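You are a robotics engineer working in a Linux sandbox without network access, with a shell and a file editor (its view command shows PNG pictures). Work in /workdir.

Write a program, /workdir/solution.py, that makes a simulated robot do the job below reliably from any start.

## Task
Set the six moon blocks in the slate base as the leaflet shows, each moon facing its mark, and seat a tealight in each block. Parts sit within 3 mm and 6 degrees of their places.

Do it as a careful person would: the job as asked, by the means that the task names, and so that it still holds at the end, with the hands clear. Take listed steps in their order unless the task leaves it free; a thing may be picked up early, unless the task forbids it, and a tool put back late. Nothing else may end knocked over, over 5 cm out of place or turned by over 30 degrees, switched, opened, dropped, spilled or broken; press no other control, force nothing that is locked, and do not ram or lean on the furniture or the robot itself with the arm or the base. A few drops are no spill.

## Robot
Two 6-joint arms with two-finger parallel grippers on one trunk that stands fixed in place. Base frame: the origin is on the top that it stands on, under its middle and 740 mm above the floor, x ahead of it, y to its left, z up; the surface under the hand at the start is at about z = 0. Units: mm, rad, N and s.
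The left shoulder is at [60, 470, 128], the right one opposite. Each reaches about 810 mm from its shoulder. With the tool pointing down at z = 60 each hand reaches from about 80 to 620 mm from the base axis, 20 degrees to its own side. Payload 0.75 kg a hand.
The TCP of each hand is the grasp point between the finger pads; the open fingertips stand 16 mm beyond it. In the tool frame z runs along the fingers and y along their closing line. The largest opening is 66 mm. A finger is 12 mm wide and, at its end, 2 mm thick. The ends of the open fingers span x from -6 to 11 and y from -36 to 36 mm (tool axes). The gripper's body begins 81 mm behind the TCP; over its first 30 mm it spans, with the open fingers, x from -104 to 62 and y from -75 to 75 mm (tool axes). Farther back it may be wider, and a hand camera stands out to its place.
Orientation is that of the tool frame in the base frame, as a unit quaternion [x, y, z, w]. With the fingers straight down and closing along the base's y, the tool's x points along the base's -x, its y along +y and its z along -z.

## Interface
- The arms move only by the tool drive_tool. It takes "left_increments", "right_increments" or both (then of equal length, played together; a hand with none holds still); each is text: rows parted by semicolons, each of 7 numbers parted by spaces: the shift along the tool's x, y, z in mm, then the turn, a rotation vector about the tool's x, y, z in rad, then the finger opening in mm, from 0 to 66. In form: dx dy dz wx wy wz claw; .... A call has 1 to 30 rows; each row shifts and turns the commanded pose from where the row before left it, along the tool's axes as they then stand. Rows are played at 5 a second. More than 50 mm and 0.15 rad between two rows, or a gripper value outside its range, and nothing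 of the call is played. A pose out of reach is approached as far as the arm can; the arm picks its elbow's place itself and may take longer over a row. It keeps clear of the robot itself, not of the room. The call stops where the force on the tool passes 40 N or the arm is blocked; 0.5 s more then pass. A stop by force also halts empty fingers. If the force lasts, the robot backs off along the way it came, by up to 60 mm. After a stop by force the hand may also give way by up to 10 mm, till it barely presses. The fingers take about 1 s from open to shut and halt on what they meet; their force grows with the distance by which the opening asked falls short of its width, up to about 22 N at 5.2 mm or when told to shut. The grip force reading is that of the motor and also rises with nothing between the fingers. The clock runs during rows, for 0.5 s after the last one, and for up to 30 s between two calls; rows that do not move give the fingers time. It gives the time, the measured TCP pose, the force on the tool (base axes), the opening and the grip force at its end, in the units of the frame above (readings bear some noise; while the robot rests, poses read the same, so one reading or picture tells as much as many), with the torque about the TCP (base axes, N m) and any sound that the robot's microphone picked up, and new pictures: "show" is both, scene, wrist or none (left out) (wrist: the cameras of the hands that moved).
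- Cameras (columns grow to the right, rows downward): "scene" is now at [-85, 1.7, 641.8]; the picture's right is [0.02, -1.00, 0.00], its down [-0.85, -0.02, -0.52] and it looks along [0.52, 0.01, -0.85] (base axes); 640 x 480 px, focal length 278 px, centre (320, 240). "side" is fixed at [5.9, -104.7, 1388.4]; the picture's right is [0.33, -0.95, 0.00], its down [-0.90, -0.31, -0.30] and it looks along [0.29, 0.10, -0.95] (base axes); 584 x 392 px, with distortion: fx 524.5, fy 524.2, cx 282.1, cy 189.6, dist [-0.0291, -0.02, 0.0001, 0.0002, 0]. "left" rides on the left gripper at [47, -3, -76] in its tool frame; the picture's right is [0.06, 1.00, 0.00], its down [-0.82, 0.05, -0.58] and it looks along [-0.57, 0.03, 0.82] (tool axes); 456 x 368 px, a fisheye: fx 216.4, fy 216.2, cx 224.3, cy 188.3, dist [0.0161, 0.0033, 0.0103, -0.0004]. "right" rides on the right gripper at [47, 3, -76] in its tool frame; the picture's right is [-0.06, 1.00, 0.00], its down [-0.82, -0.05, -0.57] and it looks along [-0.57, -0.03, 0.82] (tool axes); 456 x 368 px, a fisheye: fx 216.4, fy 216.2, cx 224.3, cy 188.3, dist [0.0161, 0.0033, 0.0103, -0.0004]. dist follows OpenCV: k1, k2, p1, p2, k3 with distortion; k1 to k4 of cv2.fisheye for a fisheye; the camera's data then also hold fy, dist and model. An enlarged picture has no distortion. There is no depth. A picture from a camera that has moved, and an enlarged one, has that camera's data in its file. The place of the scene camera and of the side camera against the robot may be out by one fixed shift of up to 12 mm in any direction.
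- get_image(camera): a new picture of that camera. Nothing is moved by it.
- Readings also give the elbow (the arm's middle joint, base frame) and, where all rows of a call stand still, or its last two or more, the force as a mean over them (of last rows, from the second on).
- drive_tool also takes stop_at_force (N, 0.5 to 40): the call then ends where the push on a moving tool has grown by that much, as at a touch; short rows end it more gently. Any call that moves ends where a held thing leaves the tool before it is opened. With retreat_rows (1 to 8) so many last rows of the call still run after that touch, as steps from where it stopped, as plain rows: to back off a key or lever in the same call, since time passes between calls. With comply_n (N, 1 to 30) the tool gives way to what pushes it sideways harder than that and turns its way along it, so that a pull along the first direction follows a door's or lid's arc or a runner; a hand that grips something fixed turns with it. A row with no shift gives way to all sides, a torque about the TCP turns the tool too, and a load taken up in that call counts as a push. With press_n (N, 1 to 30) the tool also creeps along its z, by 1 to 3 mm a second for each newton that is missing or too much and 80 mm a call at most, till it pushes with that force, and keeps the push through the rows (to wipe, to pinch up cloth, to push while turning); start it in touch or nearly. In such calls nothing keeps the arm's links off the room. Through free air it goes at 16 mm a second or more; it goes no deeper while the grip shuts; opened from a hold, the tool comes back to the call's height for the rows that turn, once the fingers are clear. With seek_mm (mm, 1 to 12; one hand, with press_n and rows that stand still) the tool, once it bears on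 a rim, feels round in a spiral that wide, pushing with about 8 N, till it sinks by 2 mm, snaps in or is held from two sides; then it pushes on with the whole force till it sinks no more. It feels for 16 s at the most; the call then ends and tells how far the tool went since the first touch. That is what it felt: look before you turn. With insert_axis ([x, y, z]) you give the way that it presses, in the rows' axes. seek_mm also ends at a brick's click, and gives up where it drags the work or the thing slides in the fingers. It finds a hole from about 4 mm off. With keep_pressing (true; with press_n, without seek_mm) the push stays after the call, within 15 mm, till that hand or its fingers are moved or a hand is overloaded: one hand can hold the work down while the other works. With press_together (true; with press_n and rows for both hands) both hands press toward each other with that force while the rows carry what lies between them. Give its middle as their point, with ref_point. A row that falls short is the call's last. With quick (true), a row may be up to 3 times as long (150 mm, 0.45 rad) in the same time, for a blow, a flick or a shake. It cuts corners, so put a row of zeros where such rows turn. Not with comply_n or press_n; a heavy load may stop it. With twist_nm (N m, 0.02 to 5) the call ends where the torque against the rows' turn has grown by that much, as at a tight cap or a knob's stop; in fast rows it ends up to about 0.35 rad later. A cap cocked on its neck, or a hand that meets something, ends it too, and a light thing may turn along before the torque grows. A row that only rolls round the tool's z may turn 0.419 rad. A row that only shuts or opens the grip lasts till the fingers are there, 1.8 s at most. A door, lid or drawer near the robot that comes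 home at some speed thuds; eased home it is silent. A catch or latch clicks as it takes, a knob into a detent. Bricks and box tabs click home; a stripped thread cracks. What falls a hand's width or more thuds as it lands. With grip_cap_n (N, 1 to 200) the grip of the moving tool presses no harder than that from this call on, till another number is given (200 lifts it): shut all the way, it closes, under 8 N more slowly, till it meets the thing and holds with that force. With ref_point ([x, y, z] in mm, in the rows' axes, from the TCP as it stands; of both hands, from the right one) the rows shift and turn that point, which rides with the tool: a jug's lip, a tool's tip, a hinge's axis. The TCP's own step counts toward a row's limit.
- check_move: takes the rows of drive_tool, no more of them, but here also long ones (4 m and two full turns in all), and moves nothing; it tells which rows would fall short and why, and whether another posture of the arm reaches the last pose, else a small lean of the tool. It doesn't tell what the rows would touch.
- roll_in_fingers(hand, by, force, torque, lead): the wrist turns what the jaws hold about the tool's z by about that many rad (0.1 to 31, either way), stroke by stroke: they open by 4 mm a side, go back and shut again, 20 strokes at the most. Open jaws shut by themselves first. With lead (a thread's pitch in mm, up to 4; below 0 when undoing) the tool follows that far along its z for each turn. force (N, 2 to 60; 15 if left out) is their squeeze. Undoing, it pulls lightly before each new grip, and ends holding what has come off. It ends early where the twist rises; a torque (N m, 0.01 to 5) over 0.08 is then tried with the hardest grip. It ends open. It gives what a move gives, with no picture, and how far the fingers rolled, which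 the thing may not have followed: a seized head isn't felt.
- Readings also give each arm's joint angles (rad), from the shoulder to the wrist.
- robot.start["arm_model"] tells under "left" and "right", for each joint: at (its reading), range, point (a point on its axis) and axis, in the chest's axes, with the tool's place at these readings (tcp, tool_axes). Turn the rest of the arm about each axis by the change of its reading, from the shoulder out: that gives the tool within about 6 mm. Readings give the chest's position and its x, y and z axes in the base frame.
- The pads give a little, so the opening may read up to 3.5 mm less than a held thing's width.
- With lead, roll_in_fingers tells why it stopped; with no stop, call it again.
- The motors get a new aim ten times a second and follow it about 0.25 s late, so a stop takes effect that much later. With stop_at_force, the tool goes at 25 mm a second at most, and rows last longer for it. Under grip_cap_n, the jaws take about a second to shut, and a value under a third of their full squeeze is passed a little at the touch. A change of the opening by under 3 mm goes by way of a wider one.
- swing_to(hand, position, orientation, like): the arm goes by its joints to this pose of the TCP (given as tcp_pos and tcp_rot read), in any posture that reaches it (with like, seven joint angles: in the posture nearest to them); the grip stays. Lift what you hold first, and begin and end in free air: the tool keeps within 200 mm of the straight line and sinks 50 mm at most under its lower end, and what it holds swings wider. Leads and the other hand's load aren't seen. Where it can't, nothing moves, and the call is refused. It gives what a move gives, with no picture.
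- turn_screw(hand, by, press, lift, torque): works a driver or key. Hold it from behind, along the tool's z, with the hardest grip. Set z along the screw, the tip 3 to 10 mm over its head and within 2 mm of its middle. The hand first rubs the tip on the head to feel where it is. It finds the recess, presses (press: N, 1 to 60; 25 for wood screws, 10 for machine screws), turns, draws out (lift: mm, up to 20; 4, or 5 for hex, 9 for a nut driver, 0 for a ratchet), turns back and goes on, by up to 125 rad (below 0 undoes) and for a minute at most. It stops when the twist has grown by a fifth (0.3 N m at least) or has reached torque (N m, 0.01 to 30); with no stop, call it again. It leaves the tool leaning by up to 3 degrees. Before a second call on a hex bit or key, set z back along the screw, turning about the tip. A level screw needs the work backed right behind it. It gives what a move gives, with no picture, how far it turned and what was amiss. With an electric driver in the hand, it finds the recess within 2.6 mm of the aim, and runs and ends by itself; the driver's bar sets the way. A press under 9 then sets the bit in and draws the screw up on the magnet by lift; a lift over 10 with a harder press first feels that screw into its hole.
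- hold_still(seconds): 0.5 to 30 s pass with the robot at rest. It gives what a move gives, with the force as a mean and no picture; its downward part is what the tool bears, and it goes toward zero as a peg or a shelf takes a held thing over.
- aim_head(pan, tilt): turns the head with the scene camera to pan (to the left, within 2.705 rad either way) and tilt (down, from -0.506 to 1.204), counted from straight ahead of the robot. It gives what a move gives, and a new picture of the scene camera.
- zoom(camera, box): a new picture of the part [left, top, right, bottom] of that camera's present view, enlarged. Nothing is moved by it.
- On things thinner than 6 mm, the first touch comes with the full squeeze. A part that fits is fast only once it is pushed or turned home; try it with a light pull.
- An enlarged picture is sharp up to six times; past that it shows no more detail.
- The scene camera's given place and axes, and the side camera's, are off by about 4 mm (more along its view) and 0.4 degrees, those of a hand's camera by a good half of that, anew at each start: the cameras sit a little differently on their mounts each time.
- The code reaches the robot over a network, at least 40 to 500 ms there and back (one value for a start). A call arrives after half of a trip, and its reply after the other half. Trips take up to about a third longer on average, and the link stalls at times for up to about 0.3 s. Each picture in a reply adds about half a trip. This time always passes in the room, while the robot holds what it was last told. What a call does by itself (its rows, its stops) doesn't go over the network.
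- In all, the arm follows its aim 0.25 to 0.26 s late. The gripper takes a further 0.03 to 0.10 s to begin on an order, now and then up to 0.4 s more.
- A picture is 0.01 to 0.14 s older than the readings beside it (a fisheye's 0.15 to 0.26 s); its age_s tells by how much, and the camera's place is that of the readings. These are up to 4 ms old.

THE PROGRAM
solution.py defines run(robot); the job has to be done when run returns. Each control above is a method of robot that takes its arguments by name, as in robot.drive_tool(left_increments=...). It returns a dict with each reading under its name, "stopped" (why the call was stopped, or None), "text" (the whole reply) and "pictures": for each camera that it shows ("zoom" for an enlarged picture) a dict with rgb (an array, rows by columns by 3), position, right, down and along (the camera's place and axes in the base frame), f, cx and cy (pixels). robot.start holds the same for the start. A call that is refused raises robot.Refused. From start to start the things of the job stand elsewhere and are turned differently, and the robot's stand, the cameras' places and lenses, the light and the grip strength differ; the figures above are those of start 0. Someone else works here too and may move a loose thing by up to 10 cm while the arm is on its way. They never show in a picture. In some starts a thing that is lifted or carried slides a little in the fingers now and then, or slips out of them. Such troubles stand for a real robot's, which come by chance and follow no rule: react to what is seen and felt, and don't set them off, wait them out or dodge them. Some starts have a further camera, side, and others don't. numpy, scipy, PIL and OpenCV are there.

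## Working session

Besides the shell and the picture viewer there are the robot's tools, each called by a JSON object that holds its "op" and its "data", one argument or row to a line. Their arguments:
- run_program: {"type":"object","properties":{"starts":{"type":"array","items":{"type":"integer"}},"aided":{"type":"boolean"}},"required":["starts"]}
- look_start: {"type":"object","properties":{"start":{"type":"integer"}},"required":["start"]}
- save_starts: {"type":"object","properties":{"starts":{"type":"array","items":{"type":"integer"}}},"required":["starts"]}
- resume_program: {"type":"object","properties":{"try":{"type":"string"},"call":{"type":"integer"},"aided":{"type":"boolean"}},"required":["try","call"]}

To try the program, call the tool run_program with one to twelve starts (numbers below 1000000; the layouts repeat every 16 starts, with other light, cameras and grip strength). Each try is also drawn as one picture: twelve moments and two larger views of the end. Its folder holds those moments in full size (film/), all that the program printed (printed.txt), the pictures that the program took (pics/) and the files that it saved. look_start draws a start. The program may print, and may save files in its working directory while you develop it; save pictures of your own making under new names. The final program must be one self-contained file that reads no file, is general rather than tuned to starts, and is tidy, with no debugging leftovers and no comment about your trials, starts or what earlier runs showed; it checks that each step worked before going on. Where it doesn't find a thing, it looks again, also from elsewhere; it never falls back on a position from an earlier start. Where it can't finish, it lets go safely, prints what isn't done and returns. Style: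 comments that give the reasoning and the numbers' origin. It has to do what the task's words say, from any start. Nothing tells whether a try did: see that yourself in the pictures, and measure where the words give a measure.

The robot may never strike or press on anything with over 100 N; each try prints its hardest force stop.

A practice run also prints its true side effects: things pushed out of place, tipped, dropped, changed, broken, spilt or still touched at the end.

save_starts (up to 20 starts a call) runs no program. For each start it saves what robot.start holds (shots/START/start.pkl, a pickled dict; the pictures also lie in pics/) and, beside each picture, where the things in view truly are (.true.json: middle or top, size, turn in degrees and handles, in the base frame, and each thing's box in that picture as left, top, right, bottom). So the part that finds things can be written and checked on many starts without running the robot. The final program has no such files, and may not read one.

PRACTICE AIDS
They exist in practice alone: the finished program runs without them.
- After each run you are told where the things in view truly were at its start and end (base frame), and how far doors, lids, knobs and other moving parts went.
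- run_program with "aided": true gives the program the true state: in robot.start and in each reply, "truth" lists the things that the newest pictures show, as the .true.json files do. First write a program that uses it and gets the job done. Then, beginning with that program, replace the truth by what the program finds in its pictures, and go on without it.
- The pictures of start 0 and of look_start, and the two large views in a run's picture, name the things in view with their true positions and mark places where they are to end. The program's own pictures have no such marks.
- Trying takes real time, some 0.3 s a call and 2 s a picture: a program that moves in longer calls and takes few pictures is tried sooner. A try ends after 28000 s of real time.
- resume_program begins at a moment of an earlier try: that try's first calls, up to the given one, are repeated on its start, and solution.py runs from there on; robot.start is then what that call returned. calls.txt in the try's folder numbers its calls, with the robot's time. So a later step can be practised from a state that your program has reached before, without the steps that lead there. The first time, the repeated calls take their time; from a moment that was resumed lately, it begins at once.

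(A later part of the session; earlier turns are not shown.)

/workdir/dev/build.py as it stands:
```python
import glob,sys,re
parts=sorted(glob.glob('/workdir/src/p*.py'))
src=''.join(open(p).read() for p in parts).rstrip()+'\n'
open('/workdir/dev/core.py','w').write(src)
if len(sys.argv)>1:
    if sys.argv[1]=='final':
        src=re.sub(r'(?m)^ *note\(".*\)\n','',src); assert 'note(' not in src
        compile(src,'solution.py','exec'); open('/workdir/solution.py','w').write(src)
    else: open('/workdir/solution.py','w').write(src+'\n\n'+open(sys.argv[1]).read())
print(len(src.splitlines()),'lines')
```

{"op": "run_program", "data": {
  "starts": [1003,2020,3037,4054,5071,6088,7105,8122]
}}

```text
start 1003: the program ran to its end; ended at 684 s after 357 calls; force stops 0; side effects: none; picture: runs/024_start1003/film.png
truly, at the start (base frame, mm): slate base middle [278.0, 70.0, 8.0], turned -90.0 degrees; thin crescent moon block middle [269.0, -293.0, 23.0], turned 67.0 degrees; wide crescent moon block middle [164.0, 339.0, 26.0], turned 52.0 degrees; half moon block middle [332.0, -379.0, 29.0], turned -111.0 degrees; gibbous moon block middle [166.0, 247.0, 32.0], turned 142.0 degrees; nearly full moon block middle [421.0, -226.0, 35.0], turned -136.0 degrees; full moon block middle [445.0, 354.0, 38.0], turned 88.0 degrees; unlit tealight middle [89.0, 7.0, 9.0], turned -126.0 degrees; unlit tealight middle [-22.0, 91.0, 9.0], turned 111.0 degrees; unlit tealight middle [364.0, 129.0, 9.0], turned -69.0 degrees; unlit tealight middle [142.0, -196.0, 9.0], turned -47.0 degrees; unlit tealight middle [173.0, 111.0, 9.0], turned -76.0 degrees; unlit tealight middle [171.0, -70.0, 9.0], turned -65.0 degrees; leaflet middle [516.0, 61.0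, 133.0], turned -89.0 degrees
truly, at the end (base frame, mm): slate base middle [278.0, 70.0, 8.0], turned -90.0 degrees; thin crescent moon block middle [286.0, 230.0, 31.0], turned -90.0 degrees; wide crescent moon block middle [286.0, 166.0, 34.0], turned -90.0 degrees; half moon block middle [286.0, 102.0, 37.0], turned -90.0 degrees; gibbous moon block middle [285.0, 38.0, 40.0], turned -90.0 degrees; nearly full moon block middle [285.0, -26.0, 43.0], turned -90.0 degrees; full moon block middle [285.0, -89.0, 46.0], turned -90.0 degrees; unlit tealight middle [285.0, 38.0, 72.0], turned -35.0 degrees; unlit tealight middle [286.0, 102.0, 66.0], turned -100.0 degrees; unlit tealight middle [286.0, 166.0, 60.0], turned 175.0 degrees; unlit tealight middle [286.0, -89.0, 84.0], turned -152.0 degrees; unlit tealight middle [286.0, 230.0, 54.0], turned 17.0 degrees; unlit tealight middle [285.0, -27.0, 78.0], turned -13.0 degrees; cracked pane middle [345.0, -670.0, 12.0], turned -90.0 degrees; new pane middle [110.0, -700.0, 12.0], turned -70.0 degrees; tent spire middle [195.0, 800.0, 34.0], turned -90.0 degrees
the left hand doesn't find the wide crescent block as it should be
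All six blocks are set, each with its tealight.
real 946 cpu 91

start 2020: the program ran to its end; ended at 663 s after 315 calls; force stops 0; side effects: none; picture: runs/024_start2020/film.png
truly, at the start (base frame, mm): slate base middle [228.0, 70.0, 8.0], turned -90.0 degrees; thin crescent moon block middle [374.0, -292.0, 23.0], turned -18.0 degrees; wide crescent moon block middle [349.0, 414.0, 26.0], turned -130.0 degrees; half moon block middle [80.0, -175.0, 29.0], turned -174.0 degrees; gibbous moon block middle [141.0, 278.0, 32.0], turned -75.0 degrees; nearly full moon block middle [405.0, -189.0, 35.0], turned 115.0 degrees; full moon block middle [107.0, 94.0, 38.0], turned -131.0 degrees; unlit tealight middle [114.0, 199.0, 9.0], turned 115.0 degrees; unlit tealight middle [197.0, 322.0, 9.0], turned -169.0 degrees; unlit tealight middle [83.0, 7.0, 9.0], turned -21.0 degrees; unlit tealight middle [17.0, 99.0, 9.0], turned -101.0 degrees; unlit tealight middle [191.0, -187.0, 9.0], turned 166.0 degrees; unlit tealight middle [320.0, 82.0, 9.0], turned -79.0 degrees; leaflet middle [470.0, 87.0, 133.0], turned -91.0 degrees
truly, at the end (base frame, mm): slate base middle [228.0, 70.0, 8.0], turned -90.0 degrees; thin crescent moon block middle [234.0, 230.0, 31.0], turned -90.0 degrees; wide crescent moon block middle [235.0, 165.0, 34.0], turned -90.0 degrees; half moon block middle [235.0, 101.0, 37.0], turned -90.0 degrees; gibbous moon block middle [236.0, 39.0, 40.0], turned -90.0 degrees; nearly full moon block middle [235.0, -25.0, 43.0], turned -90.0 degrees; full moon block middle [234.0, -90.0, 46.0], turned -90.0 degrees; unlit tealight middle [234.0, 229.0, 54.0], turned -69.0 degrees; unlit tealight middle [235.0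, 166.0, 60.0], turned -129.0 degrees; unlit tealight middle [234.0, -89.0, 84.0], turned -157.0 degrees; unlit tealight middle [236.0, 39.0, 72.0], turned -108.0 degrees; unlit tealight middle [236.0, -25.0, 78.0], turned -5.0 degrees; unlit tealight middle [234.0, 102.0, 66.0], turned 1.0 degrees; cracked pane middle [295.0, -670.0, 12.0], turned -90.0 degrees; new pane middle [60.0, -700.0, 12.0], turned -70.0 degrees
the left hand doesn't find the full moon block as it should be
All six blocks are set, each with its tealight.
real 944 cpu 88

start 3037: the program ran to its end; ended at 599 s after 280 calls; force stops 0; side effects: none; picture: runs/024_start3037/film.png
truly, at the start (base frame, mm): slate base middle [428.0, 20.0, 8.0], turned -90.0 degrees; thin crescent moon block middle [119.0, -66.0, 23.0], turned -16.0 degrees; wide crescent moon block middle [346.0, 422.0, 26.0], turned 2.0 degrees; half moon block middle [510.0, -287.0, 29.0], turned 134.0 degrees; gibbous moon block middle [176.0, 201.0, 32.0], turned 120.0 degrees; nearly full moon block middle [264.0, -281.0, 35.0], turned 7.0 degrees; full moon block middle [500.0, 379.0, 38.0], turned -89.0 degrees; unlit tealight middle [302.0, 25.0, 9.0], turned 21.0 degrees; unlit tealight middle [354.0, 301.0, 9.0], turned -152.0 degrees; unlit tealight middle [221.0, 53.0, 9.0], turned -141.0 degrees; unlit tealight middle [202.0, -88.0, 9.0], turned -105.0 degrees; unlit tealight middle [297.0, -72.0, 9.0], turned 48.0 degrees; unlit tealight middle [520.0, -207.0, 9.0], turned 100.0 degrees; leaflet middle [625.0, 51.0, 133.0], turned -97.0 degrees
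truly, at the end (base frame, mm): slate base middle [428.0, 20.0, 8.0], turned -90.0 degrees; thin crescent moon block middle [435.0, 181.0, 31.0], turned -90.0 degrees; wide crescent moon block middle [435.0, 117.0, 34.0], turned -90.0 degrees; half moon block middle [434.0, 52.0, 37.0], turned -90.0 degrees; gibbous moon block middle [435.0, -11.0, 40.0], turned -90.0 degrees; nearly full moon block middle [435.0, -75.0, 43.0], turned -90.0 degrees; full moon block middle [435.0, -139.0, 46.0], turned -90.0 degrees; unlit tealight middle [434.0, 52.0, 66.0], turned -69.0 degrees; unlit tealight middle [436.0, 117.0, 60.0], turned 143.0 degrees; unlit tealight middle [435.0, 181.0, 54.0], turned 63.0 degrees; unlit tealight middle [435.0, -138.0, 84.0], turned -80.0 degrees; unlit tealight middle [435.0, -75.0, 78.0], turned -60.0 degrees; unlit tealight middle [436.0, -11.0, 72.0], turned 104.0 degrees; top dome middle [265.0, 750.0, 23.0], turned -90.0 degrees; tent spire middle [345.0, 750.0, 34.0], turned -90.0 degrees; new pane middle [260.0, -750.0, 12.0], turned -70.0 degrees
All six blocks are set, each with its tealight.
real 772 cpu 68

start 4054: the program ran to its end; ended at 566 s after 303 calls; force stops 0; side effects: none; picture: runs/024_start4054/film.png
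truly, at the start (base frame, mm): slate base middle [328.0, 70.0, 8.0], turned -90.0 degrees; thin crescent moon block middle [196.0, -260.0, 23.0], turned 44.0 degrees; wide crescent moon block middle [361.0, 334.0, 26.0], turned -90.0 degrees; half moon block middle [334.0, -344.0, 29.0], turned 19.0 degrees; gibbous moon block middle [188.0, 98.0, 32.0], turned -134.0 degrees; nearly full moon block middle [562.0, -221.0, 35.0], turned -121.0 degrees; full moon block middle [422.0, 111.0, 38.0], turned 78.0 degrees; unlit tealight middle [193.0, 264.0, 9.0], turned -132.0 degrees; unlit tealight middle [477.0, 412.0, 9.0], turned 175.0 degrees; unlit tealight middle [238.0, -63.0, 9.0], turned -138.0 degrees; unlit tealight middle [227.0, 394.0, 9.0], turned -120.0 degrees; unlit tealight middle [121.0, -22.0, 9.0], turned 66.0 degrees; unlit tealight middle [80.0, 118.0, 9.0], turned 153.0 degrees; leaflet middle [579.0, 70.0, 133.0], turned -90.0 degrees
truly, at the end (base frame, mm): slate base middle [328.0, 70.0, 8.0], turned -90.0 degrees; thin crescent moon block middle [334.0, 230.0, 31.0], turned -90.0 degrees; wide crescent moon block middle [335.0, 167.0, 34.0], turned -90.0 degrees; half moon block middle [335.0, 102.0, 37.0], turned -89.0 degrees; gibbous moon block middle [335.0, 38.0, 40.0], turned -90.0 degrees; nearly full moon block middle [335.0, -25.0, 43.0], turned -90.0 degrees; full moon block middle [334.0, -89.0, 46.0], turned -90.0 degrees; unlit tealight middle [335.0, 102.0, 66.0], turned 68.0 degrees; unlit tealight middle [335.0, 230.0, 54.0], turned -5.0 degrees; unlit tealight middle [334.0, -25.0, 78.0], turned -100.0 degrees; unlit tealight middle [335.0, 167.0, 60.0], turned -103.0 degrees; unlit tealight middle [334.0, -89.0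, 84.0], turned 33.0 degrees; unlit tealight middle [335.0, 39.0, 72.0], turned 163.0 degrees; cracked pane middle [395.0, -670.0, 12.0], turned -90.0 degrees; new pane middle [160.0, -700.0, 12.0], turned -70.0 degrees; tent spire middle [245.0, 800.0, 34.0], turned -90.0 degrees
the left hand doesn't find the tealight as it should be
All six blocks are set, each with its tealight.
real 765 cpu 79

start 5071: the program ran to its end; ended at 623 s after 287 calls; force stops 0; side effects: none; picture: runs/024_start5071/film.png
truly, at the start (base frame, mm): slate base middle [360.0, -32.0, 8.0], turned -90.0 degrees; thin crescent moon block middle [91.0, -87.0, 23.0], turned 89.0 degrees; wide crescent moon block middle [329.0, 431.0, 26.0], turned -56.0 degrees; half moon block middle [458.0, -263.0, 29.0], turned 90.0 degrees; gibbous moon block middle [115.0, 64.0, 32.0], turned 42.0 degrees; nearly full moon block middle [180.0, -319.0, 35.0], turned -156.0 degrees; full moon block middle [509.0, 279.0, 38.0], turned 142.0 degrees; unlit tealight middle [264.0, 101.0, 9.0], turned -165.0 degrees; unlit tealight middle [477.0, -86.0, 9.0], turned -108.0 degrees; unlit tealight middle [230.0, 224.0, 9.0], turned -113.0 degrees; unlit tealight middle [302.0, -368.0, 9.0], turned 33.0 degrees; unlit tealight middle [210.0, 6.0, 9.0], turned -120.0 degrees; unlit tealight middle [212.0, -177.0, 9.0], turned -51.0 degrees; leaflet middle [627.0, -63.0, 133.0], turned -91.0 degrees
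truly, at the end (base frame, mm): slate base middle [360.0, -32.0, 8.0], turned -90.0 degrees; thin crescent moon block middle [366.0, 128.0, 31.0], turned -91.0 degrees; wide crescent moon block middle [366.0, 64.0, 34.0], turned -90.0 degrees; half moon block middle [366.0, 1.0, 37.0], turned -90.0 degrees; gibbous moon block middle [367.0, -64.0, 40.0], turned -90.0 degrees; nearly full moon block middle [367.0, -128.0, 43.0], turned -90.0 degrees; full moon block middle [368.0, -191.0, 46.0], turned -89.0 degrees; unlit tealight middle [367.0, 64.0, 60.0], turned -99.0 degrees; unlit tealight middle [367.0, 1.0, 66.0], turned -130.0 degrees; unlit tealight middle [365.0, 128.0, 54.0], turned -17.0 degrees; unlit tealight middle [367.0, -63.0, 72.0], turned -32.0 degrees; unlit tealight middle [366.0, -128.0, 78.0], turned -55.0 degrees; unlit tealight middle [368.0, -190.0, 84.0], turned 148.0 degrees; tent spire middle [295.0, 700.0, 34.0], turned -90.0 degrees; top dome middle [215.0, 700.0, 23.0], turned -90.0 degrees; large dome middle [215.0, 775.0, 30.0], turned -90.0 degrees
the right hand doesn't find the half moon block as it should be
All six blocks are set, each with its tealight.
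real 805 cpu 73

start 6088: the program ran to its end; ended at 555 s after 290 calls; force stops 0; side effects: none; picture: runs/024_start6088/film.png
truly, at the start (base frame, mm): slate base middle [420.0, 95.0, 8.0], turned -85.0 degrees; thin crescent moon block middle [208.0, -241.0, 23.0], turned 44.0 degrees; wide crescent moon block middle [556.0, 393.0, 26.0], turned 163.0 degrees; half moon block middle [200.0, -26.0, 29.0], turned 70.0 degrees; gibbous moon block middle [245.0, 107.0, 32.0], turned -168.0 degrees; nearly full moon block middle [532.0, -192.0, 35.0], turned -165.0 degrees; full moon block middle [242.0, 300.0, 38.0], turned -66.0 degrees; unlit tealight middle [533.0, 165.0, 9.0], turned 160.0 degrees; unlit tealight middle [304.0, -97.0, 9.0], turned 143.0 degrees; unlit tealight middle [104.0, 99.0, 9.0], turned -9.0 degrees; unlit tealight middle [264.0, 221.0, 9.0], turned 166.0 degrees; unlit tealight middle [452.0, -166.0, 9.0], turned -27.0 degrees; unlit tealight middle [421.0, -322.0, 9.0], turned -18.0 degrees; leaflet middle [679.0, 20.0, 133.0], turned -90.0 degrees
truly, at the end (base frame, mm): slate base middle [420.0, 95.0, 8.0], turned -85.0 degrees; thin crescent moon block middle [412.0, 255.0, 31.0], turned -85.0 degrees; wide crescent moon block middle [418.0, 191.0, 34.0], turned -85.0 degrees; half moon block middle [424.0, 127.0, 37.0], turned -84.0 degrees; gibbous moon block middle [430.0, 64.0, 40.0], turned -85.0 degrees; nearly full moon block middle [436.0, 1.0, 43.0], turned -85.0 degrees; full moon block middle [441.0, -63.0, 46.0], turned -85.0 degrees; unlit tealight middle [423.0, 126.0, 66.0], turned 132.0 degrees; unlit tealight middle [429.0, 64.0, 72.0], turned 149.0 degrees; unlit tealight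 middle [412.0, 256.0, 54.0], turned -40.0 degrees; unlit tealight middle [418.0, 192.0, 60.0], turned -76.0 degrees; unlit tealight middle [441.0, -63.0, 84.0], turned -92.0 degrees; unlit tealight middle [437.0, 1.0, 78.0], turned 73.0 degrees; top dome middle [265.0, 750.0, 23.0], turned -90.0 degrees; tent spire middle [345.0, 750.0, 34.0], turned -90.0 degrees; new pane middle [260.0, -750.0, 12.0], turned -70.0 degrees
All six blocks are set, each with its tealight.
real 733 cpu 72

start 7105: the program ran to its end; ended at 647 s after 332 calls; force stops 0; side effects: none; picture: runs/024_start7105/film.png
truly, at the start (base frame, mm): slate base middle [336.0, -4.0, 8.0], turned -90.0 degrees; thin crescent moon block middle [223.0, -361.0, 23.0], turned -114.0 degrees; wide crescent moon block middle [198.0, 360.0, 26.0], turned 33.0 degrees; half moon block middle [113.0, -238.0, 29.0], turned 49.0 degrees; gibbous moon block middle [172.0, 264.0, 32.0], turned 91.0 degrees; nearly full moon block middle [464.0, -204.0, 35.0], turned -111.0 degrees; full moon block middle [462.0, 218.0, 38.0], turned 12.0 degrees; unlit tealight middle [174.0, -84.0, 9.0], turned 17.0 degrees; unlit tealight middle [292.0, 268.0, 9.0], turned 164.0 degrees; unlit tealight middle [456.0, 102.0, 9.0], turned 78.0 degrees; unlit tealight middle [180.0, 86.0, 9.0], turned 13.0 degrees; unlit tealight middle [319.0, -360.0, 9.0], turned -59.0 degrees; unlit tealight middle [247.0, -159.0, 9.0], turned 0.0 degrees; leaflet middle [629.0, -30.0, 133.0], turned -90.0 degrees
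truly, at the end (base frame, mm): slate base middle [336.0, -4.0, 8.0], turned -90.0 degrees; thin crescent moon block middle [343.0, 157.0, 31.0], turned -90.0 degrees; wide crescent moon block middle [343.0, 93.0, 34.0], turned -90.0 degrees; half moon block middle [342.0, 28.0, 37.0], turned -89.0 degrees; gibbous moon block middle [343.0, -36.0, 40.0], turned -90.0 degrees; nearly full moon block middle [343.0, -100.0, 43.0], turned -90.0 degrees; full moon block middle [343.0, -164.0, 46.0], turned -90.0 degrees; unlit tealight middle [343.0, -163.0, 84.0], turned 32.0 degrees; unlit tealight middle [344.0, 92.0, 60.0], turned 121.0 degrees; unlit tealight middle [343.0, 28.0, 66.0], turned 35.0 degrees; unlit tealight middle [343.0, 157.0, 54.0], turned -30.0 degrees; unlit tealight middle [342.0, -36.0, 72.0], turned -115.0 degrees; unlit tealight middle [343.0, -100.0, 78.0], turned 61.0 degrees; tent spire middle [295.0, 700.0, 34.0], turned -90.0 degrees; top dome middle [215.0, 700.0, 23.0], turned -90.0 degrees; large dome middle [215.0, 775.0, 30.0], turned -90.0 degrees
the right hand doesn't find the half moon block as it should be
All six blocks are set, each with its tealight.
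real 862 cpu 85

start 8122: the program ran to its end; ended at 530 s after 267 calls; force stops 0; side effects: none; picture: runs/024_start8122/film.png
truly, at the start (base frame, mm): slate base middle [289.0, 75.0, 8.0], turned -85.0 degrees; thin crescent moon block middle [166.0, 102.0, 23.0], turned -81.0 degrees; wide crescent moon block middle [156.0, 314.0, 26.0], turned 55.0 degrees; half moon block middle [333.0, -221.0, 29.0], turned 47.0 degrees; gibbous moon block middle [260.0, 447.0, 32.0], turned 26.0 degrees; nearly full moon block middle [218.0, -181.0, 35.0], turned 127.0 degrees; full moon block middle [353.0, 403.0, 38.0], turned -52.0 degrees; unlit tealight middle [156.0, 230.0, 9.0], turned -112.0 degrees; unlit tealight middle [62.0, 194.0, 9.0], turned 46.0 degrees; unlit tealight middle [316.0, 323.0, 9.0], turned -81.0 degrees; unlit tealight middle [75.0, 264.0, 9.0], turned 57.0 degrees; unlit tealight middle [146.0, -78.0, 9.0], turned -69.0 degrees; unlit tealight middle [318.0, -312.0, 9.0], turned 53.0 degrees; leaflet middle [517.0, 124.0, 133.0], turned -88.0 degrees
truly, at the end (base frame, mm): slate base middle [289.0, 75.0, 8.0], turned -85.0 degrees; thin crescent moon block middle [282.0, 236.0, 31.0], turned -84.0 degrees; wide crescent moon block middle [287.0, 171.0, 34.0], turned -85.0 degrees; half moon block middle [293.0, 108.0, 37.0], turned -85.0 degrees; gibbous moon block middle [299.0, 44.0, 40.0], turned -85.0 degrees; nearly full moon block middle [305.0, -20.0, 43.0], turned -85.0 degrees; full moon block middle [310.0, -83.0, 46.0], turned -85.0 degrees; unlit tealight middle [282.0, 236.0, 54.0], turned -130.0 degrees; unlit tealight middle [288.0, 171.0, 60.0], turned -137.0 degrees; unlit tealight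 middle [300.0, 44.0, 72.0], turned -91.0 degrees; unlit tealight middle [294.0, 108.0, 66.0], turned -126.0 degrees; unlit tealight middle [311.0, -83.0, 84.0], turned -19.0 degrees; unlit tealight middle [304.0, -20.0, 78.0], turned -143.0 degrees; cracked pane middle [345.0, -670.0, 12.0], turned -90.0 degrees; new pane middle [110.0, -700.0, 12.0], turned -70.0 degrees; tent spire middle [195.0, 800.0, 34.0], turned -90.0 degrees
All six blocks are set, each with its tealight.
real 682 cpu 68
```

```bash
cd /workdir && ls && ls src dev runs | head -100 && for s in 1003 2020 4054 5071 7105; do echo "== $s"; grep -B4 -A5 "^### the" runs/024_start$s/notes.txt | cut -c1-220; done
```

```text
dev
pics
runs
shots
solution.py
src
start0
dev:
__pycache__
an1.py
an10.py
an2.py
an3.py
an4.py
an5.py
an6.py
an7.py
an8.py
an9.py
brief.py
build.py
core.py
ed.py
kin0.py
mont.py
notes.py
rec.py
show.py
sim.py
slides.py
state.py
t_collect.py
t_drop.py
t_look.py
t_mem.py
t_moon.py
t_plan.py
t_survey.py
v0.py
x_drop.py
x_fric.py
x_full.py
x_inj.py
x_one.py
x_survey.py

runs:
002_start0
003_start0
004_start0
005_start0
006_start0
007_start0
008_start0
009_start0
010_start0
010_start1
011_start0
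012_start1
012_start2
013_start1
014_start2
014_start3
014_start4
014_start5
014_start6
014_start7
014_start8
014_start9
015_start10
015_start11
015_start13
016_start0
016_start12
016_start14
016_start15
016_start2
016_start4
016_start5
016_start9
017_start17
017_start19
017_start22
017_start25
017_start30
017_start31
018_start0
018_start1
018_start14
018_start3
018_start6
018_start9
019_start100
019_start101
019_start106
019_start108
020_start32
020_start35
021_start114
021_start115
021_start119
021_start121
022_start128
022_start129
022_start130
022_start131
022_start132
== 1003
  L17 t136.0 l at [171. 344. 136.] dT [ 1.2 -0.2 -0.5  0.3  0.3 -0.1] sup 412/438 tgt 1.00 [-0.2  0.2 -0. ]  
  L18 t139.4 l at [173. 344.  76.] dT [ 1.1 -0.4  0.3  0.1 -0.1  0.3] sup 267/400 tgt 0.00 [0. 0. 0.]  
  L19 t139.4 l WIDE at [173. 344.  76.] dT [ 1.2 -0.4  0.4  0.1 -0.1  0.3] sup 267/400 tgt 0.00 [0. 0. 0.]  
  L20 t139.4 l at [173. 344.  76.] dT [ 1.4 -0.3  0.5  0.1 -0.1  0.3] sup 266/287   
### the left hand doesn't find the wide crescent block as it should be
-- call 79 t 139.4 missing []
  L21 t150.0 l at [ 44. 244. 103.] dT [-0.2 -1.  -2.6 -0.1  1.   0.2] sup 157/158 tgt 1.00 [-0. -0.  0.]  
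peek {'moon': array([ 0., -1.,  0.,  0.])}
-- call 85 t 150.0 missing []
  L22 t156.6 l at [ 73. 349. 132.] dT [-0.4 -2.5 -1.7  0.2  0.2 -0.2] sup 181/194 tgt 0.92 [ 0.2 -0.3  0. ]  
== 2020
plan full moon block [106.  92.]  1.0 left final tilt 23
  L42 t322.5 l at [104.  95. 118.] dT [ 1.2  0.9 -0.6 -0.4  0.3  0.1] sup 338/428 tgt 0.05 [-0.1  0.  -0. ]  
  L43 t322.5 l WIDE at [104.  95. 118.] dT [ 1.2  0.8 -0.6 -0.4  0.3  0.1] sup 338/428 tgt 0.05 [-0.1  0.  -0. ]  
  L44 t322.5 l at [104.  95. 118.] dT [ 1.   1.  -0.2 -0.5  0.3  0. ] sup 335/351   
### the left hand doesn't find the full moon block as it should be
-- call 159 t 322.5 missing []
  L45 t336.1 l at [115. 136.  90.] dT [-0.4  0.4 -0.5 -0.1  0.  -0. ] sup 394/409 tgt 0.99 [-0.3 -0.4  0. ]  
peek {'moon': array([-0.65,  0.  , -1.  ,  1.  ])}
-- call 165 t 336.1 missing []
plan full moon block [123.  43.]  0.3 right final tilt 0
== 4054
plan tealight [ 80. 122.]  0.0 left final tilt 0
  L49 t338.0 l at [ 79. 122.  61.] dT [0. 0. 0. 0. 0. 0.] sup 0/40 tgt 0.00 [0. 0. 0.]  
  L50 t338.0 l WIDE at [ 79. 122.  61.] dT [ 11.4 -15.4  11.2   1.4   1.1   0. ] sup 4/35 tgt 0.11 [-0. -0. -0.]  
  L51 t338.0 l at [ 79. 122.  61.] dT [0. 0. 0. 0. 0. 0.] sup 0/0   
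### the left hand doesn't find the tealight as it should be
-- call 184 t 338.0 missing []
   check tealight [192. 269.   9.] sup None [-0.15 -0.12] -0.0
   check tealight [225. 399.   9.] sup None [ 0.05 -0.29] -0.0
   check tealight [475. 418.   9.] sup None [-0.26 -0.58] 0.0
   check tealight [ 4. 85.  9.] sup 1.0 [-2.42  0.87] -0.0
== 5071
plan half moon block [ 465. -259.]  0.6 right final tilt 16
  L17 t161.9 r at [ 467. -259.  105.] dT [ 0.6 -0.6  0.6 -0.4  0.1  0.1] sup 40/158 tgt 0.00 [0. 0. 0.]  
  L18 t161.9 r WIDE at [ 467. -259.  105.] dT [ 0.2 -1.2  0.8 -0.7  0.4  0.1] sup 40/158 tgt 0.00 [0. 0. 0.]  
  L19 t161.9 r at [ 467. -259.  105.] dT [ 0.8 -0.8  1.2 -0.3 -0.   0. ] sup 39/39   
### the right hand doesn't find the half moon block as it should be
-- call 76 t 161.9 missing []
   check half moon block [ 396. -326.   27.] sup 1.0 [ 2.91 -0.47] -0.4
   closeup half moon block [ 396. -326.   27.] sup 1.0 [ 2.93 -0.42] 0.0
  L20 t175.6 r at [ 466. -393.   83.] dT [ 2.5 -0.3  0.9  0.1 -0.9 -0.1] sup 334/402 tgt 0.97 [-0.5  0.5  0. ]  
peek {'moon': array([-1.  , -0.95,  1.  , -1.  ])}
== 7105
plan half moon block [ 109. -234.]  0.8 right final tilt 16
  L23 t177.6 r at [ 111. -229.  101.] dT [0. 0. 0. 0. 0. 0.] sup 0/118 tgt 0.00 [0. 0. 0.]  
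  L24 t177.6 r WIDE at [ 111. -229.  101.] dT [0. 0. 0. 0. 0. 0.] sup 0/118 tgt 0.00 [0. 0. 0.]  
  L25 t177.6 r at [ 111. -229.  101.] dT [0. 0. 0. 0. 0. 0.] sup 0/0   
### the right hand doesn't find the half moon block as it should be
-- call 95 t 177.6 missing []
   check tealight [ 316. -356.    9.] sup None [-0.24  0.4 ] -0.0
   check tealight [451. 107.   9.] sup None [0.14 0.19] -0.0
   check half moon block [ 175. -290.   30.] sup 1.0 [4.86 2.38] 0.1
   closeup half moon block [ 175. -290.   30.] sup 0.99 [4.82 2.58] -0.0
```

```bash
cd /workdir && python3 dev/build.py final && grep -n "note(" solution.py; python3 -m py_compile solution.py && wc solution.py && sed -n 1,330p solution.py
```

```text
1883 lines
 1883 11731 93794 solution.py
"""Set six moon blocks in the slate base and seat a tealight in each.

The parts have about 1 mm of play in their places, while the arms' readings are out by up
to a centimetre and several degrees. So everything is measured with the cameras, by fitting
the parts' known outlines to the pictures:

* the scene camera maps the table and checks every step afterwards;
* a hand's camera tells where that hand truly is in this map, and how it holds its part.

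One arm works at a time while the other is parked. A part that no arm can take straight to
its place, or a block whose moon no camera can see, is first set down on a free spot. Each
step follows from what the map shows, so a part that was moved or has fallen is simply
found again, stood up if need be, and taken once more.

Units are mm and rad. Poses are 4x4 matrices; most functions also take stacks of them.
"""
import collections
import contextlib
import functools
import itertools

import cv2
import numpy as np
from scipy.optimize import linear_sum_assignment
from scipy.spatial import ConvexHull
from scipy.spatial.transform import Rotation

# The parts, as measured in enlarged pictures. A part's frame stands under its middle, z up.
# The base's x runs along the pockets; its marks, and a block's moon, are on the -y side.
BASE_SIZE = (400.0, 90.0, 16.0)
POCKETS = [((k - 2.5) * 64.0, 7.0) for k in range(6)]
POCKET_SIDE, POCKET_DEPTH = 54.0, 8.0
MARK_Y, MARK_RADIUS = -32.5, 10.0
BLOCK_SIDE, BLOCK_BEVEL = 52.0, 1.0
RECESS_RADIUS, RECESS_DEPTH = 20.1, 8.0
MOON_RADIUS, MOON_RISE = 16.0, 4.0          # the moon's middle is 4 mm above half height
TEALIGHT_RADIUS, TEALIGHT_HEIGHT = 19.0, 18.0
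WAX_RADIUS, WAX_HEIGHT = 18.4, 17.0
LEAFLET_SIZE, LEAFLET_LEAN = (420.0, 297.0), np.radians(28)
# The leaflet's order: the fuller the moon, the taller its block. Name, height, lit width.
PHASES = [("thin crescent", 46.0, 4.5), ("wide crescent", 52.0, 10.5), ("half moon", 58.0, 16.0),
          ("gibbous moon", 64.0, 21.5), ("nearly full moon", 70.0, 26.5), ("full moon", 76.0, 32.0)]


class Trouble(Exception):
    """A step did not work out; the job goes on from a fresh look at the table."""


class GivingUp(Exception):
    """Nothing is left to try."""


# ---------------------------------------------------------------- poses

def pose(R=np.eye(3), t=(0.0, 0.0, 0.0)):
    R, t = np.asarray(R, float), np.asarray(t, float)
    T = np.zeros(np.broadcast_shapes(R.shape[:-2], t.shape[:-1]) + (4, 4))
    T[..., :3, :3], T[..., :3, 3], T[..., 3, 3] = R, t, 1.0
    return T


def inv(T):
    R = np.swapaxes(T[..., :3, :3], -1, -2)
    return pose(R, -(R @ T[..., :3, 3:])[..., 0])


def twist(v):
    """The pose of a shift v[:3] and a rotation vector v[3:]."""
    v = np.asarray(v, float)
    if v.ndim == 1:
        return pose(cv2.Rodrigues(v[3:])[0], v[:3])
    return pose(Rotation.from_rotvec(v[:, 3:]).as_matrix(), v[:, :3])


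def untwist(T):
    return np.concatenate([T[..., :3, 3], Rotation.from_matrix(T[..., :3, :3]).as_rotvec()], -1)


def shift(x=0.0, y=0.0, z=0.0):
    return pose(t=np.stack(np.broadcast_arrays(x, y, z), -1))


def turn(axis, angle):
    """The turn by an angle about axis 0, 1 or 2."""
    angle = np.asarray(angle, float)
    T = np.tile(np.eye(4), angle.shape + (1, 1))
    i, j = (axis + 1) % 3, (axis + 2) % 3
    T[..., i, i] = T[..., j, j] = np.cos(angle)
    T[..., j, i], T[..., i, j] = np.sin(angle), -np.sin(angle)
    return T


def flat(x, y, yaw, z=0.0):
    return shift(x, y, z) @ turn(2, yaw)


def slid(T, v):
    """T moved over the table by v[:2] and turned by v[2] about the vertical through it."""
    v = np.asarray(v, float)
    return flat(T[0, 3] + v[..., 0], T[1, 3] + v[..., 1], v[..., 2]) @ shift(-T[0, 3], -T[1, 3]) @ T


def about(point, v):
    """A shift v[:3], and a turn v[3:] about a point."""
    return shift(*point) @ twist(v) @ shift(*np.negative(point))


def apply(T, points):
    return np.asarray(points, float) @ np.swapaxes(T[..., :3, :3], -1, -2) + (
        T[..., None, :3, 3] if T.ndim > 2 else T[:3, 3])


def yaw_of(T):
    return np.arctan2(T[..., 1, 0], T[..., 0, 0])


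def lean_of(T):
    return np.arccos(np.clip(T[..., 2, 2], -1, 1))


def wrapped(angle):
    return (angle + np.pi) % (2 * np.pi) - np.pi


def norm(v):
    return np.sqrt(np.einsum("...i,...i", v, v))


def unit(v):
    return v / np.maximum(norm(v), 1e-9)[..., None]


def grid(*axes):
    return np.stack(np.meshgrid(*axes, indexing="ij"), -1).reshape(-1, len(axes)).astype(float)


# ---------------------------------------------------------------- shapes
# An outline is a table of edge samples: point (3), direction (3) and what the picture shows
# to the left of that direction, as against the right. These three also name the colours.
BRIGHT, DARK, WOOD = range(3)


def line(a, b, left, step):
    a, b = np.asarray(a, float), np.asarray(b, float)
    n = max(3, int(norm(b - a) / step))
    along = (np.arange(n) + 1) / (n + 1)
    return np.c_[a + np.outer(along, b - a), np.tile(unit(b - a), (n, 1)), np.full(n, left)]


def circle(radius, z, left, n, sense=1):
    a = np.arange(n) * 2 * np.pi / n
    c, s = np.cos(a), np.sin(a)
    return np.c_[radius * c, radius * s, np.full(n, z), -sense * s, sense * c, 0 * a, np.full(n, left)]


class Solid:
    """A convex body, given by its corners."""
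    vagueness = 0.0                         # by how many mm the edges in a picture may differ from its outline

    def __init__(self, corners):
        self.corners = np.asarray(corners, float)
        self.planes = np.unique(ConvexHull(self.corners).equations.round(6), axis=0)

    def hull_points(self):
        """The corners, and the points halfway between any two."""
        return np.unique((self.corners[:, None] + self.corners).reshape(-1, 3) / 2, axis=0)

    def resting(self, T):
        """The pose T, raised or lowered till the lowest corner is at z = 0."""
        return shift(z=-apply(T, self.corners)[:, 2].min()) @ T

    def flipped(self, T):
        """The pose T, end for end."""
        return T @ shift(z=self.height) @ turn(0, np.pi)

    def hides(self, eye, points, grown):
        """Which points lie in or behind the body, grown by so much, as seen from the eye."""
        start = self.planes[:, :3] @ eye + self.planes[:, 3] - grown
        rate = (points - eye) @ self.planes[:, :3].T
        crossing = -start / np.where(np.abs(rate) < 1e-9, 1e-9, rate)
        enter = np.where(rate < 0, crossing, 0.0).max(1)
        leave = np.where(rate >= 0, crossing, 1.0).min(1)
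        return np.maximum(enter, 0.0) < np.minimum(leave, 1.0)


class Box(Solid):
    bevel = 0.0

    def __init__(self, x, y, z):
        self.half, self.middle, self.height = np.array([x, y, z]) / 2, np.array([0, 0, z / 2]), z
        super().__init__(self.middle + self.half * grid([-1, 1], [-1, 1], [-1, 1]))

    def distance(self, points):
        out = np.abs(points - self.middle) - self.half
        return norm(np.maximum(out, 0)) + np.minimum(out.max(-1), 0)

    def faces_seen(self, eye):
        """The normals of the faces turned to the eye."""
        return [n for n in np.r_[np.eye(3), -np.eye(3)] if n @ (eye - self.middle) > abs(n @ self.half)]

    def outline(self, eye, up, step):
        """The silhouette, and the creases beside the face that the light falls on."""
        seen, parts = self.faces_seen(eye), [np.zeros((0, 7))]
        core = self.half - self.bevel
        for n, m in itertools.product(seen, np.r_[np.eye(3), -np.eye(3)]):
            if n @ m:
                continue
            along, middle = np.cross(n, m), self.middle + core * (n + m)
            if not any(m @ other > 0 for other in seen):
                left, out = self.colour, unit(np.cross(along, eye - middle))
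            elif (n - m) @ up > 0.5:
                left, out = BRIGHT, unit(n + m)
            else:
                continue
            middle = middle + self.bevel * out
            parts.append(line(middle - core * along, middle + core * along, left, step))
        return np.vstack(parts)

    def skin(self, eye):
        """Points on the faces in view, where the picture should show the part's colour."""
        inner = grid(*[[-0.6, 0.0, 0.6]] * 3)
        return np.vstack([self.middle + self.half * (inner[inner @ n == 0] + n) for n in self.faces_seen(eye)])


class BlockShape(Box):
    colour, bevel, step, width = WOOD, BLOCK_BEVEL, 4.0, BLOCK_SIDE

    def __init__(self, phase):
        self.phase = phase
        self.name = PHASES[phase][0] + " block"
        super().__init__(BLOCK_SIDE, BLOCK_SIDE, PHASES[phase][1])

    def outline(self, eye, up, step):
        edges = super().outline(eye, up, step)
        if eye[2] < self.height + 0.2 * norm(eye):
            return edges
        return np.vstack([edges, circle(RECESS_RADIUS, self.height, BRIGHT, int(120 / step), -1)])


class BaseShape(Box):
    colour, step, name, width = DARK, 6.0, "slate base", BASE_SIZE[1]

    def __init__(self):
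        super().__init__(*BASE_SIZE)

    def outline(self, eye, up, step):
        rim = np.array([[-1, -1], [-1, 1], [1, 1], [1, -1], [-1, -1]]) * POCKET_SIDE / 2
        return np.vstack([super().outline(eye, up, step)] + [
            line([*(a + pocket), self.height], [*(b + pocket), self.height], BRIGHT, step)
            for pocket in POCKETS for a, b in zip(rim, rim[1:])])

    def skin(self, eye):
        return grid(np.linspace(-194, 194, 7), [-40, -10, 15, 40], [self.height])


class TealightShape(Solid):
    colour, step, name, height = BRIGHT, 3.0, "tealight", TEALIGHT_HEIGHT
    width, vagueness = 2 * TEALIGHT_RADIUS, 0.9         # the cup's rim is easily taken for the wax's edge
    middle = np.array([0, 0, TEALIGHT_HEIGHT / 2])

    def __init__(self):
        super().__init__(np.vstack([circle(TEALIGHT_RADIUS, z, 0, 12)[:, :3] for z in (0, self.height)]))

    def distance(self, points):
        out = np.stack([norm(points[..., :2]) - TEALIGHT_RADIUS,
                        np.abs(points[..., 2] - self.height / 2) - self.height / 2], -1)
        return norm(np.maximum(out, 0)) + np.minimum(out.max(-1), 0)

    def outline(self, eye, up, step):
        """The wax's edge or the bottom's, as the cup's side mirrors the mat. The near rim hides some wax."""
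        if eye[2] < 0:
            return circle(WAX_RADIUS, 0, BRIGHT, int(120 / step), -1)
        edges = circle(WAX_RADIUS, WAX_HEIGHT, BRIGHT, int(120 / step))
        edges[edges[:, :2] @ eye[:2] > WAX_RADIUS ** 2, 2] = self.height
        return edges if eye[2] > self.height else edges[:0]

    def skin(self, eye):
        return np.vstack([circle(r, WAX_HEIGHT * (eye[2] > 0), 0, 8)[:, :3] for r in (6, 14)])


class LeafletShape(Solid):
    """The leaning board and the stand behind it; its frame is at the board's foot."""
    colour, step, name = BRIGHT, 12.0, "leaflet"

    def __init__(self):
        self.slope = np.array([0, np.sin(LEAFLET_LEAN), np.cos(LEAFLET_LEAN)])
        self.side, self.top = np.array([LEAFLET_SIZE[0] / 2, 0, 0]), LEAFLET_SIZE[1] * self.slope
        self.height, self.middle = self.top[2], self.top / 2
        super().__init__([s * self.side + p for s in (-1, 1)
                          for p in (np.zeros(3), self.top, self.top + [0, 50, 0], [0, 190, 0])])

    def distance(self, points):
        return (points @ self.planes[:, :3].T + self.planes[:, 3]).max(-1)

    def outline(self, eye, up, step):
        frame = [-self.side, self.side, self.side + self.top, self.top - self.side, -self.side]
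        return np.vstack([line(a, b, BRIGHT, step) for a, b in zip(frame, frame[1:])])

    def skin(self, eye):
        return grid(np.linspace(-0.9, 0.9, 7), [0.04, 0.2, 0.5]) @ [self.side, self.top]


@functools.lru_cache(maxsize=8)
class FingerShape(Solid):
    """A finger in the tool's frame. Its edges' slopes are from the hand camera's pictures."""
    step = 2.0

    def __init__(self, side, opening):
        self.side = side
        corners = np.array([[5, 0, 16], [-5, 0, 16], [5, 1.8, 16], [-5, 1.8, 16], [10.8, 17, -14],
                            [-15, 2.9, -14], [10.8, 2.9, -14], [20, 45, -45], [-15, 45, -45],
                            [20, 45, -81], [-25, 45, -81], [20, 5, -81], [-25, 5, -81]], float)
        super().__init__((corners + [0, opening / 2, 0]) * [1, side, 1])

    def outline(self, eye, up, step):
        pairs = [(4, 2), (0, 1), (1, 5)]
        return np.vstack([line(*self.corners[list(pair[::self.side])], DARK, step) for pair in pairs])


BLOCKS, TEALIGHT = [BlockShape(k) for k in range(6)], TealightShape()
BASE, LEAFLET = BaseShape(), LeafletShape()


# ---------------------------------------------------------------- fitting shapes to pictures
# A "scene" is a list of (shape, pose in the camera's frame); its members hide each other.

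class View:
    """An undistorted picture. Colours are judged against the mat's, which cancels the light."""

    def __init__(self, picture, mat=None):
```

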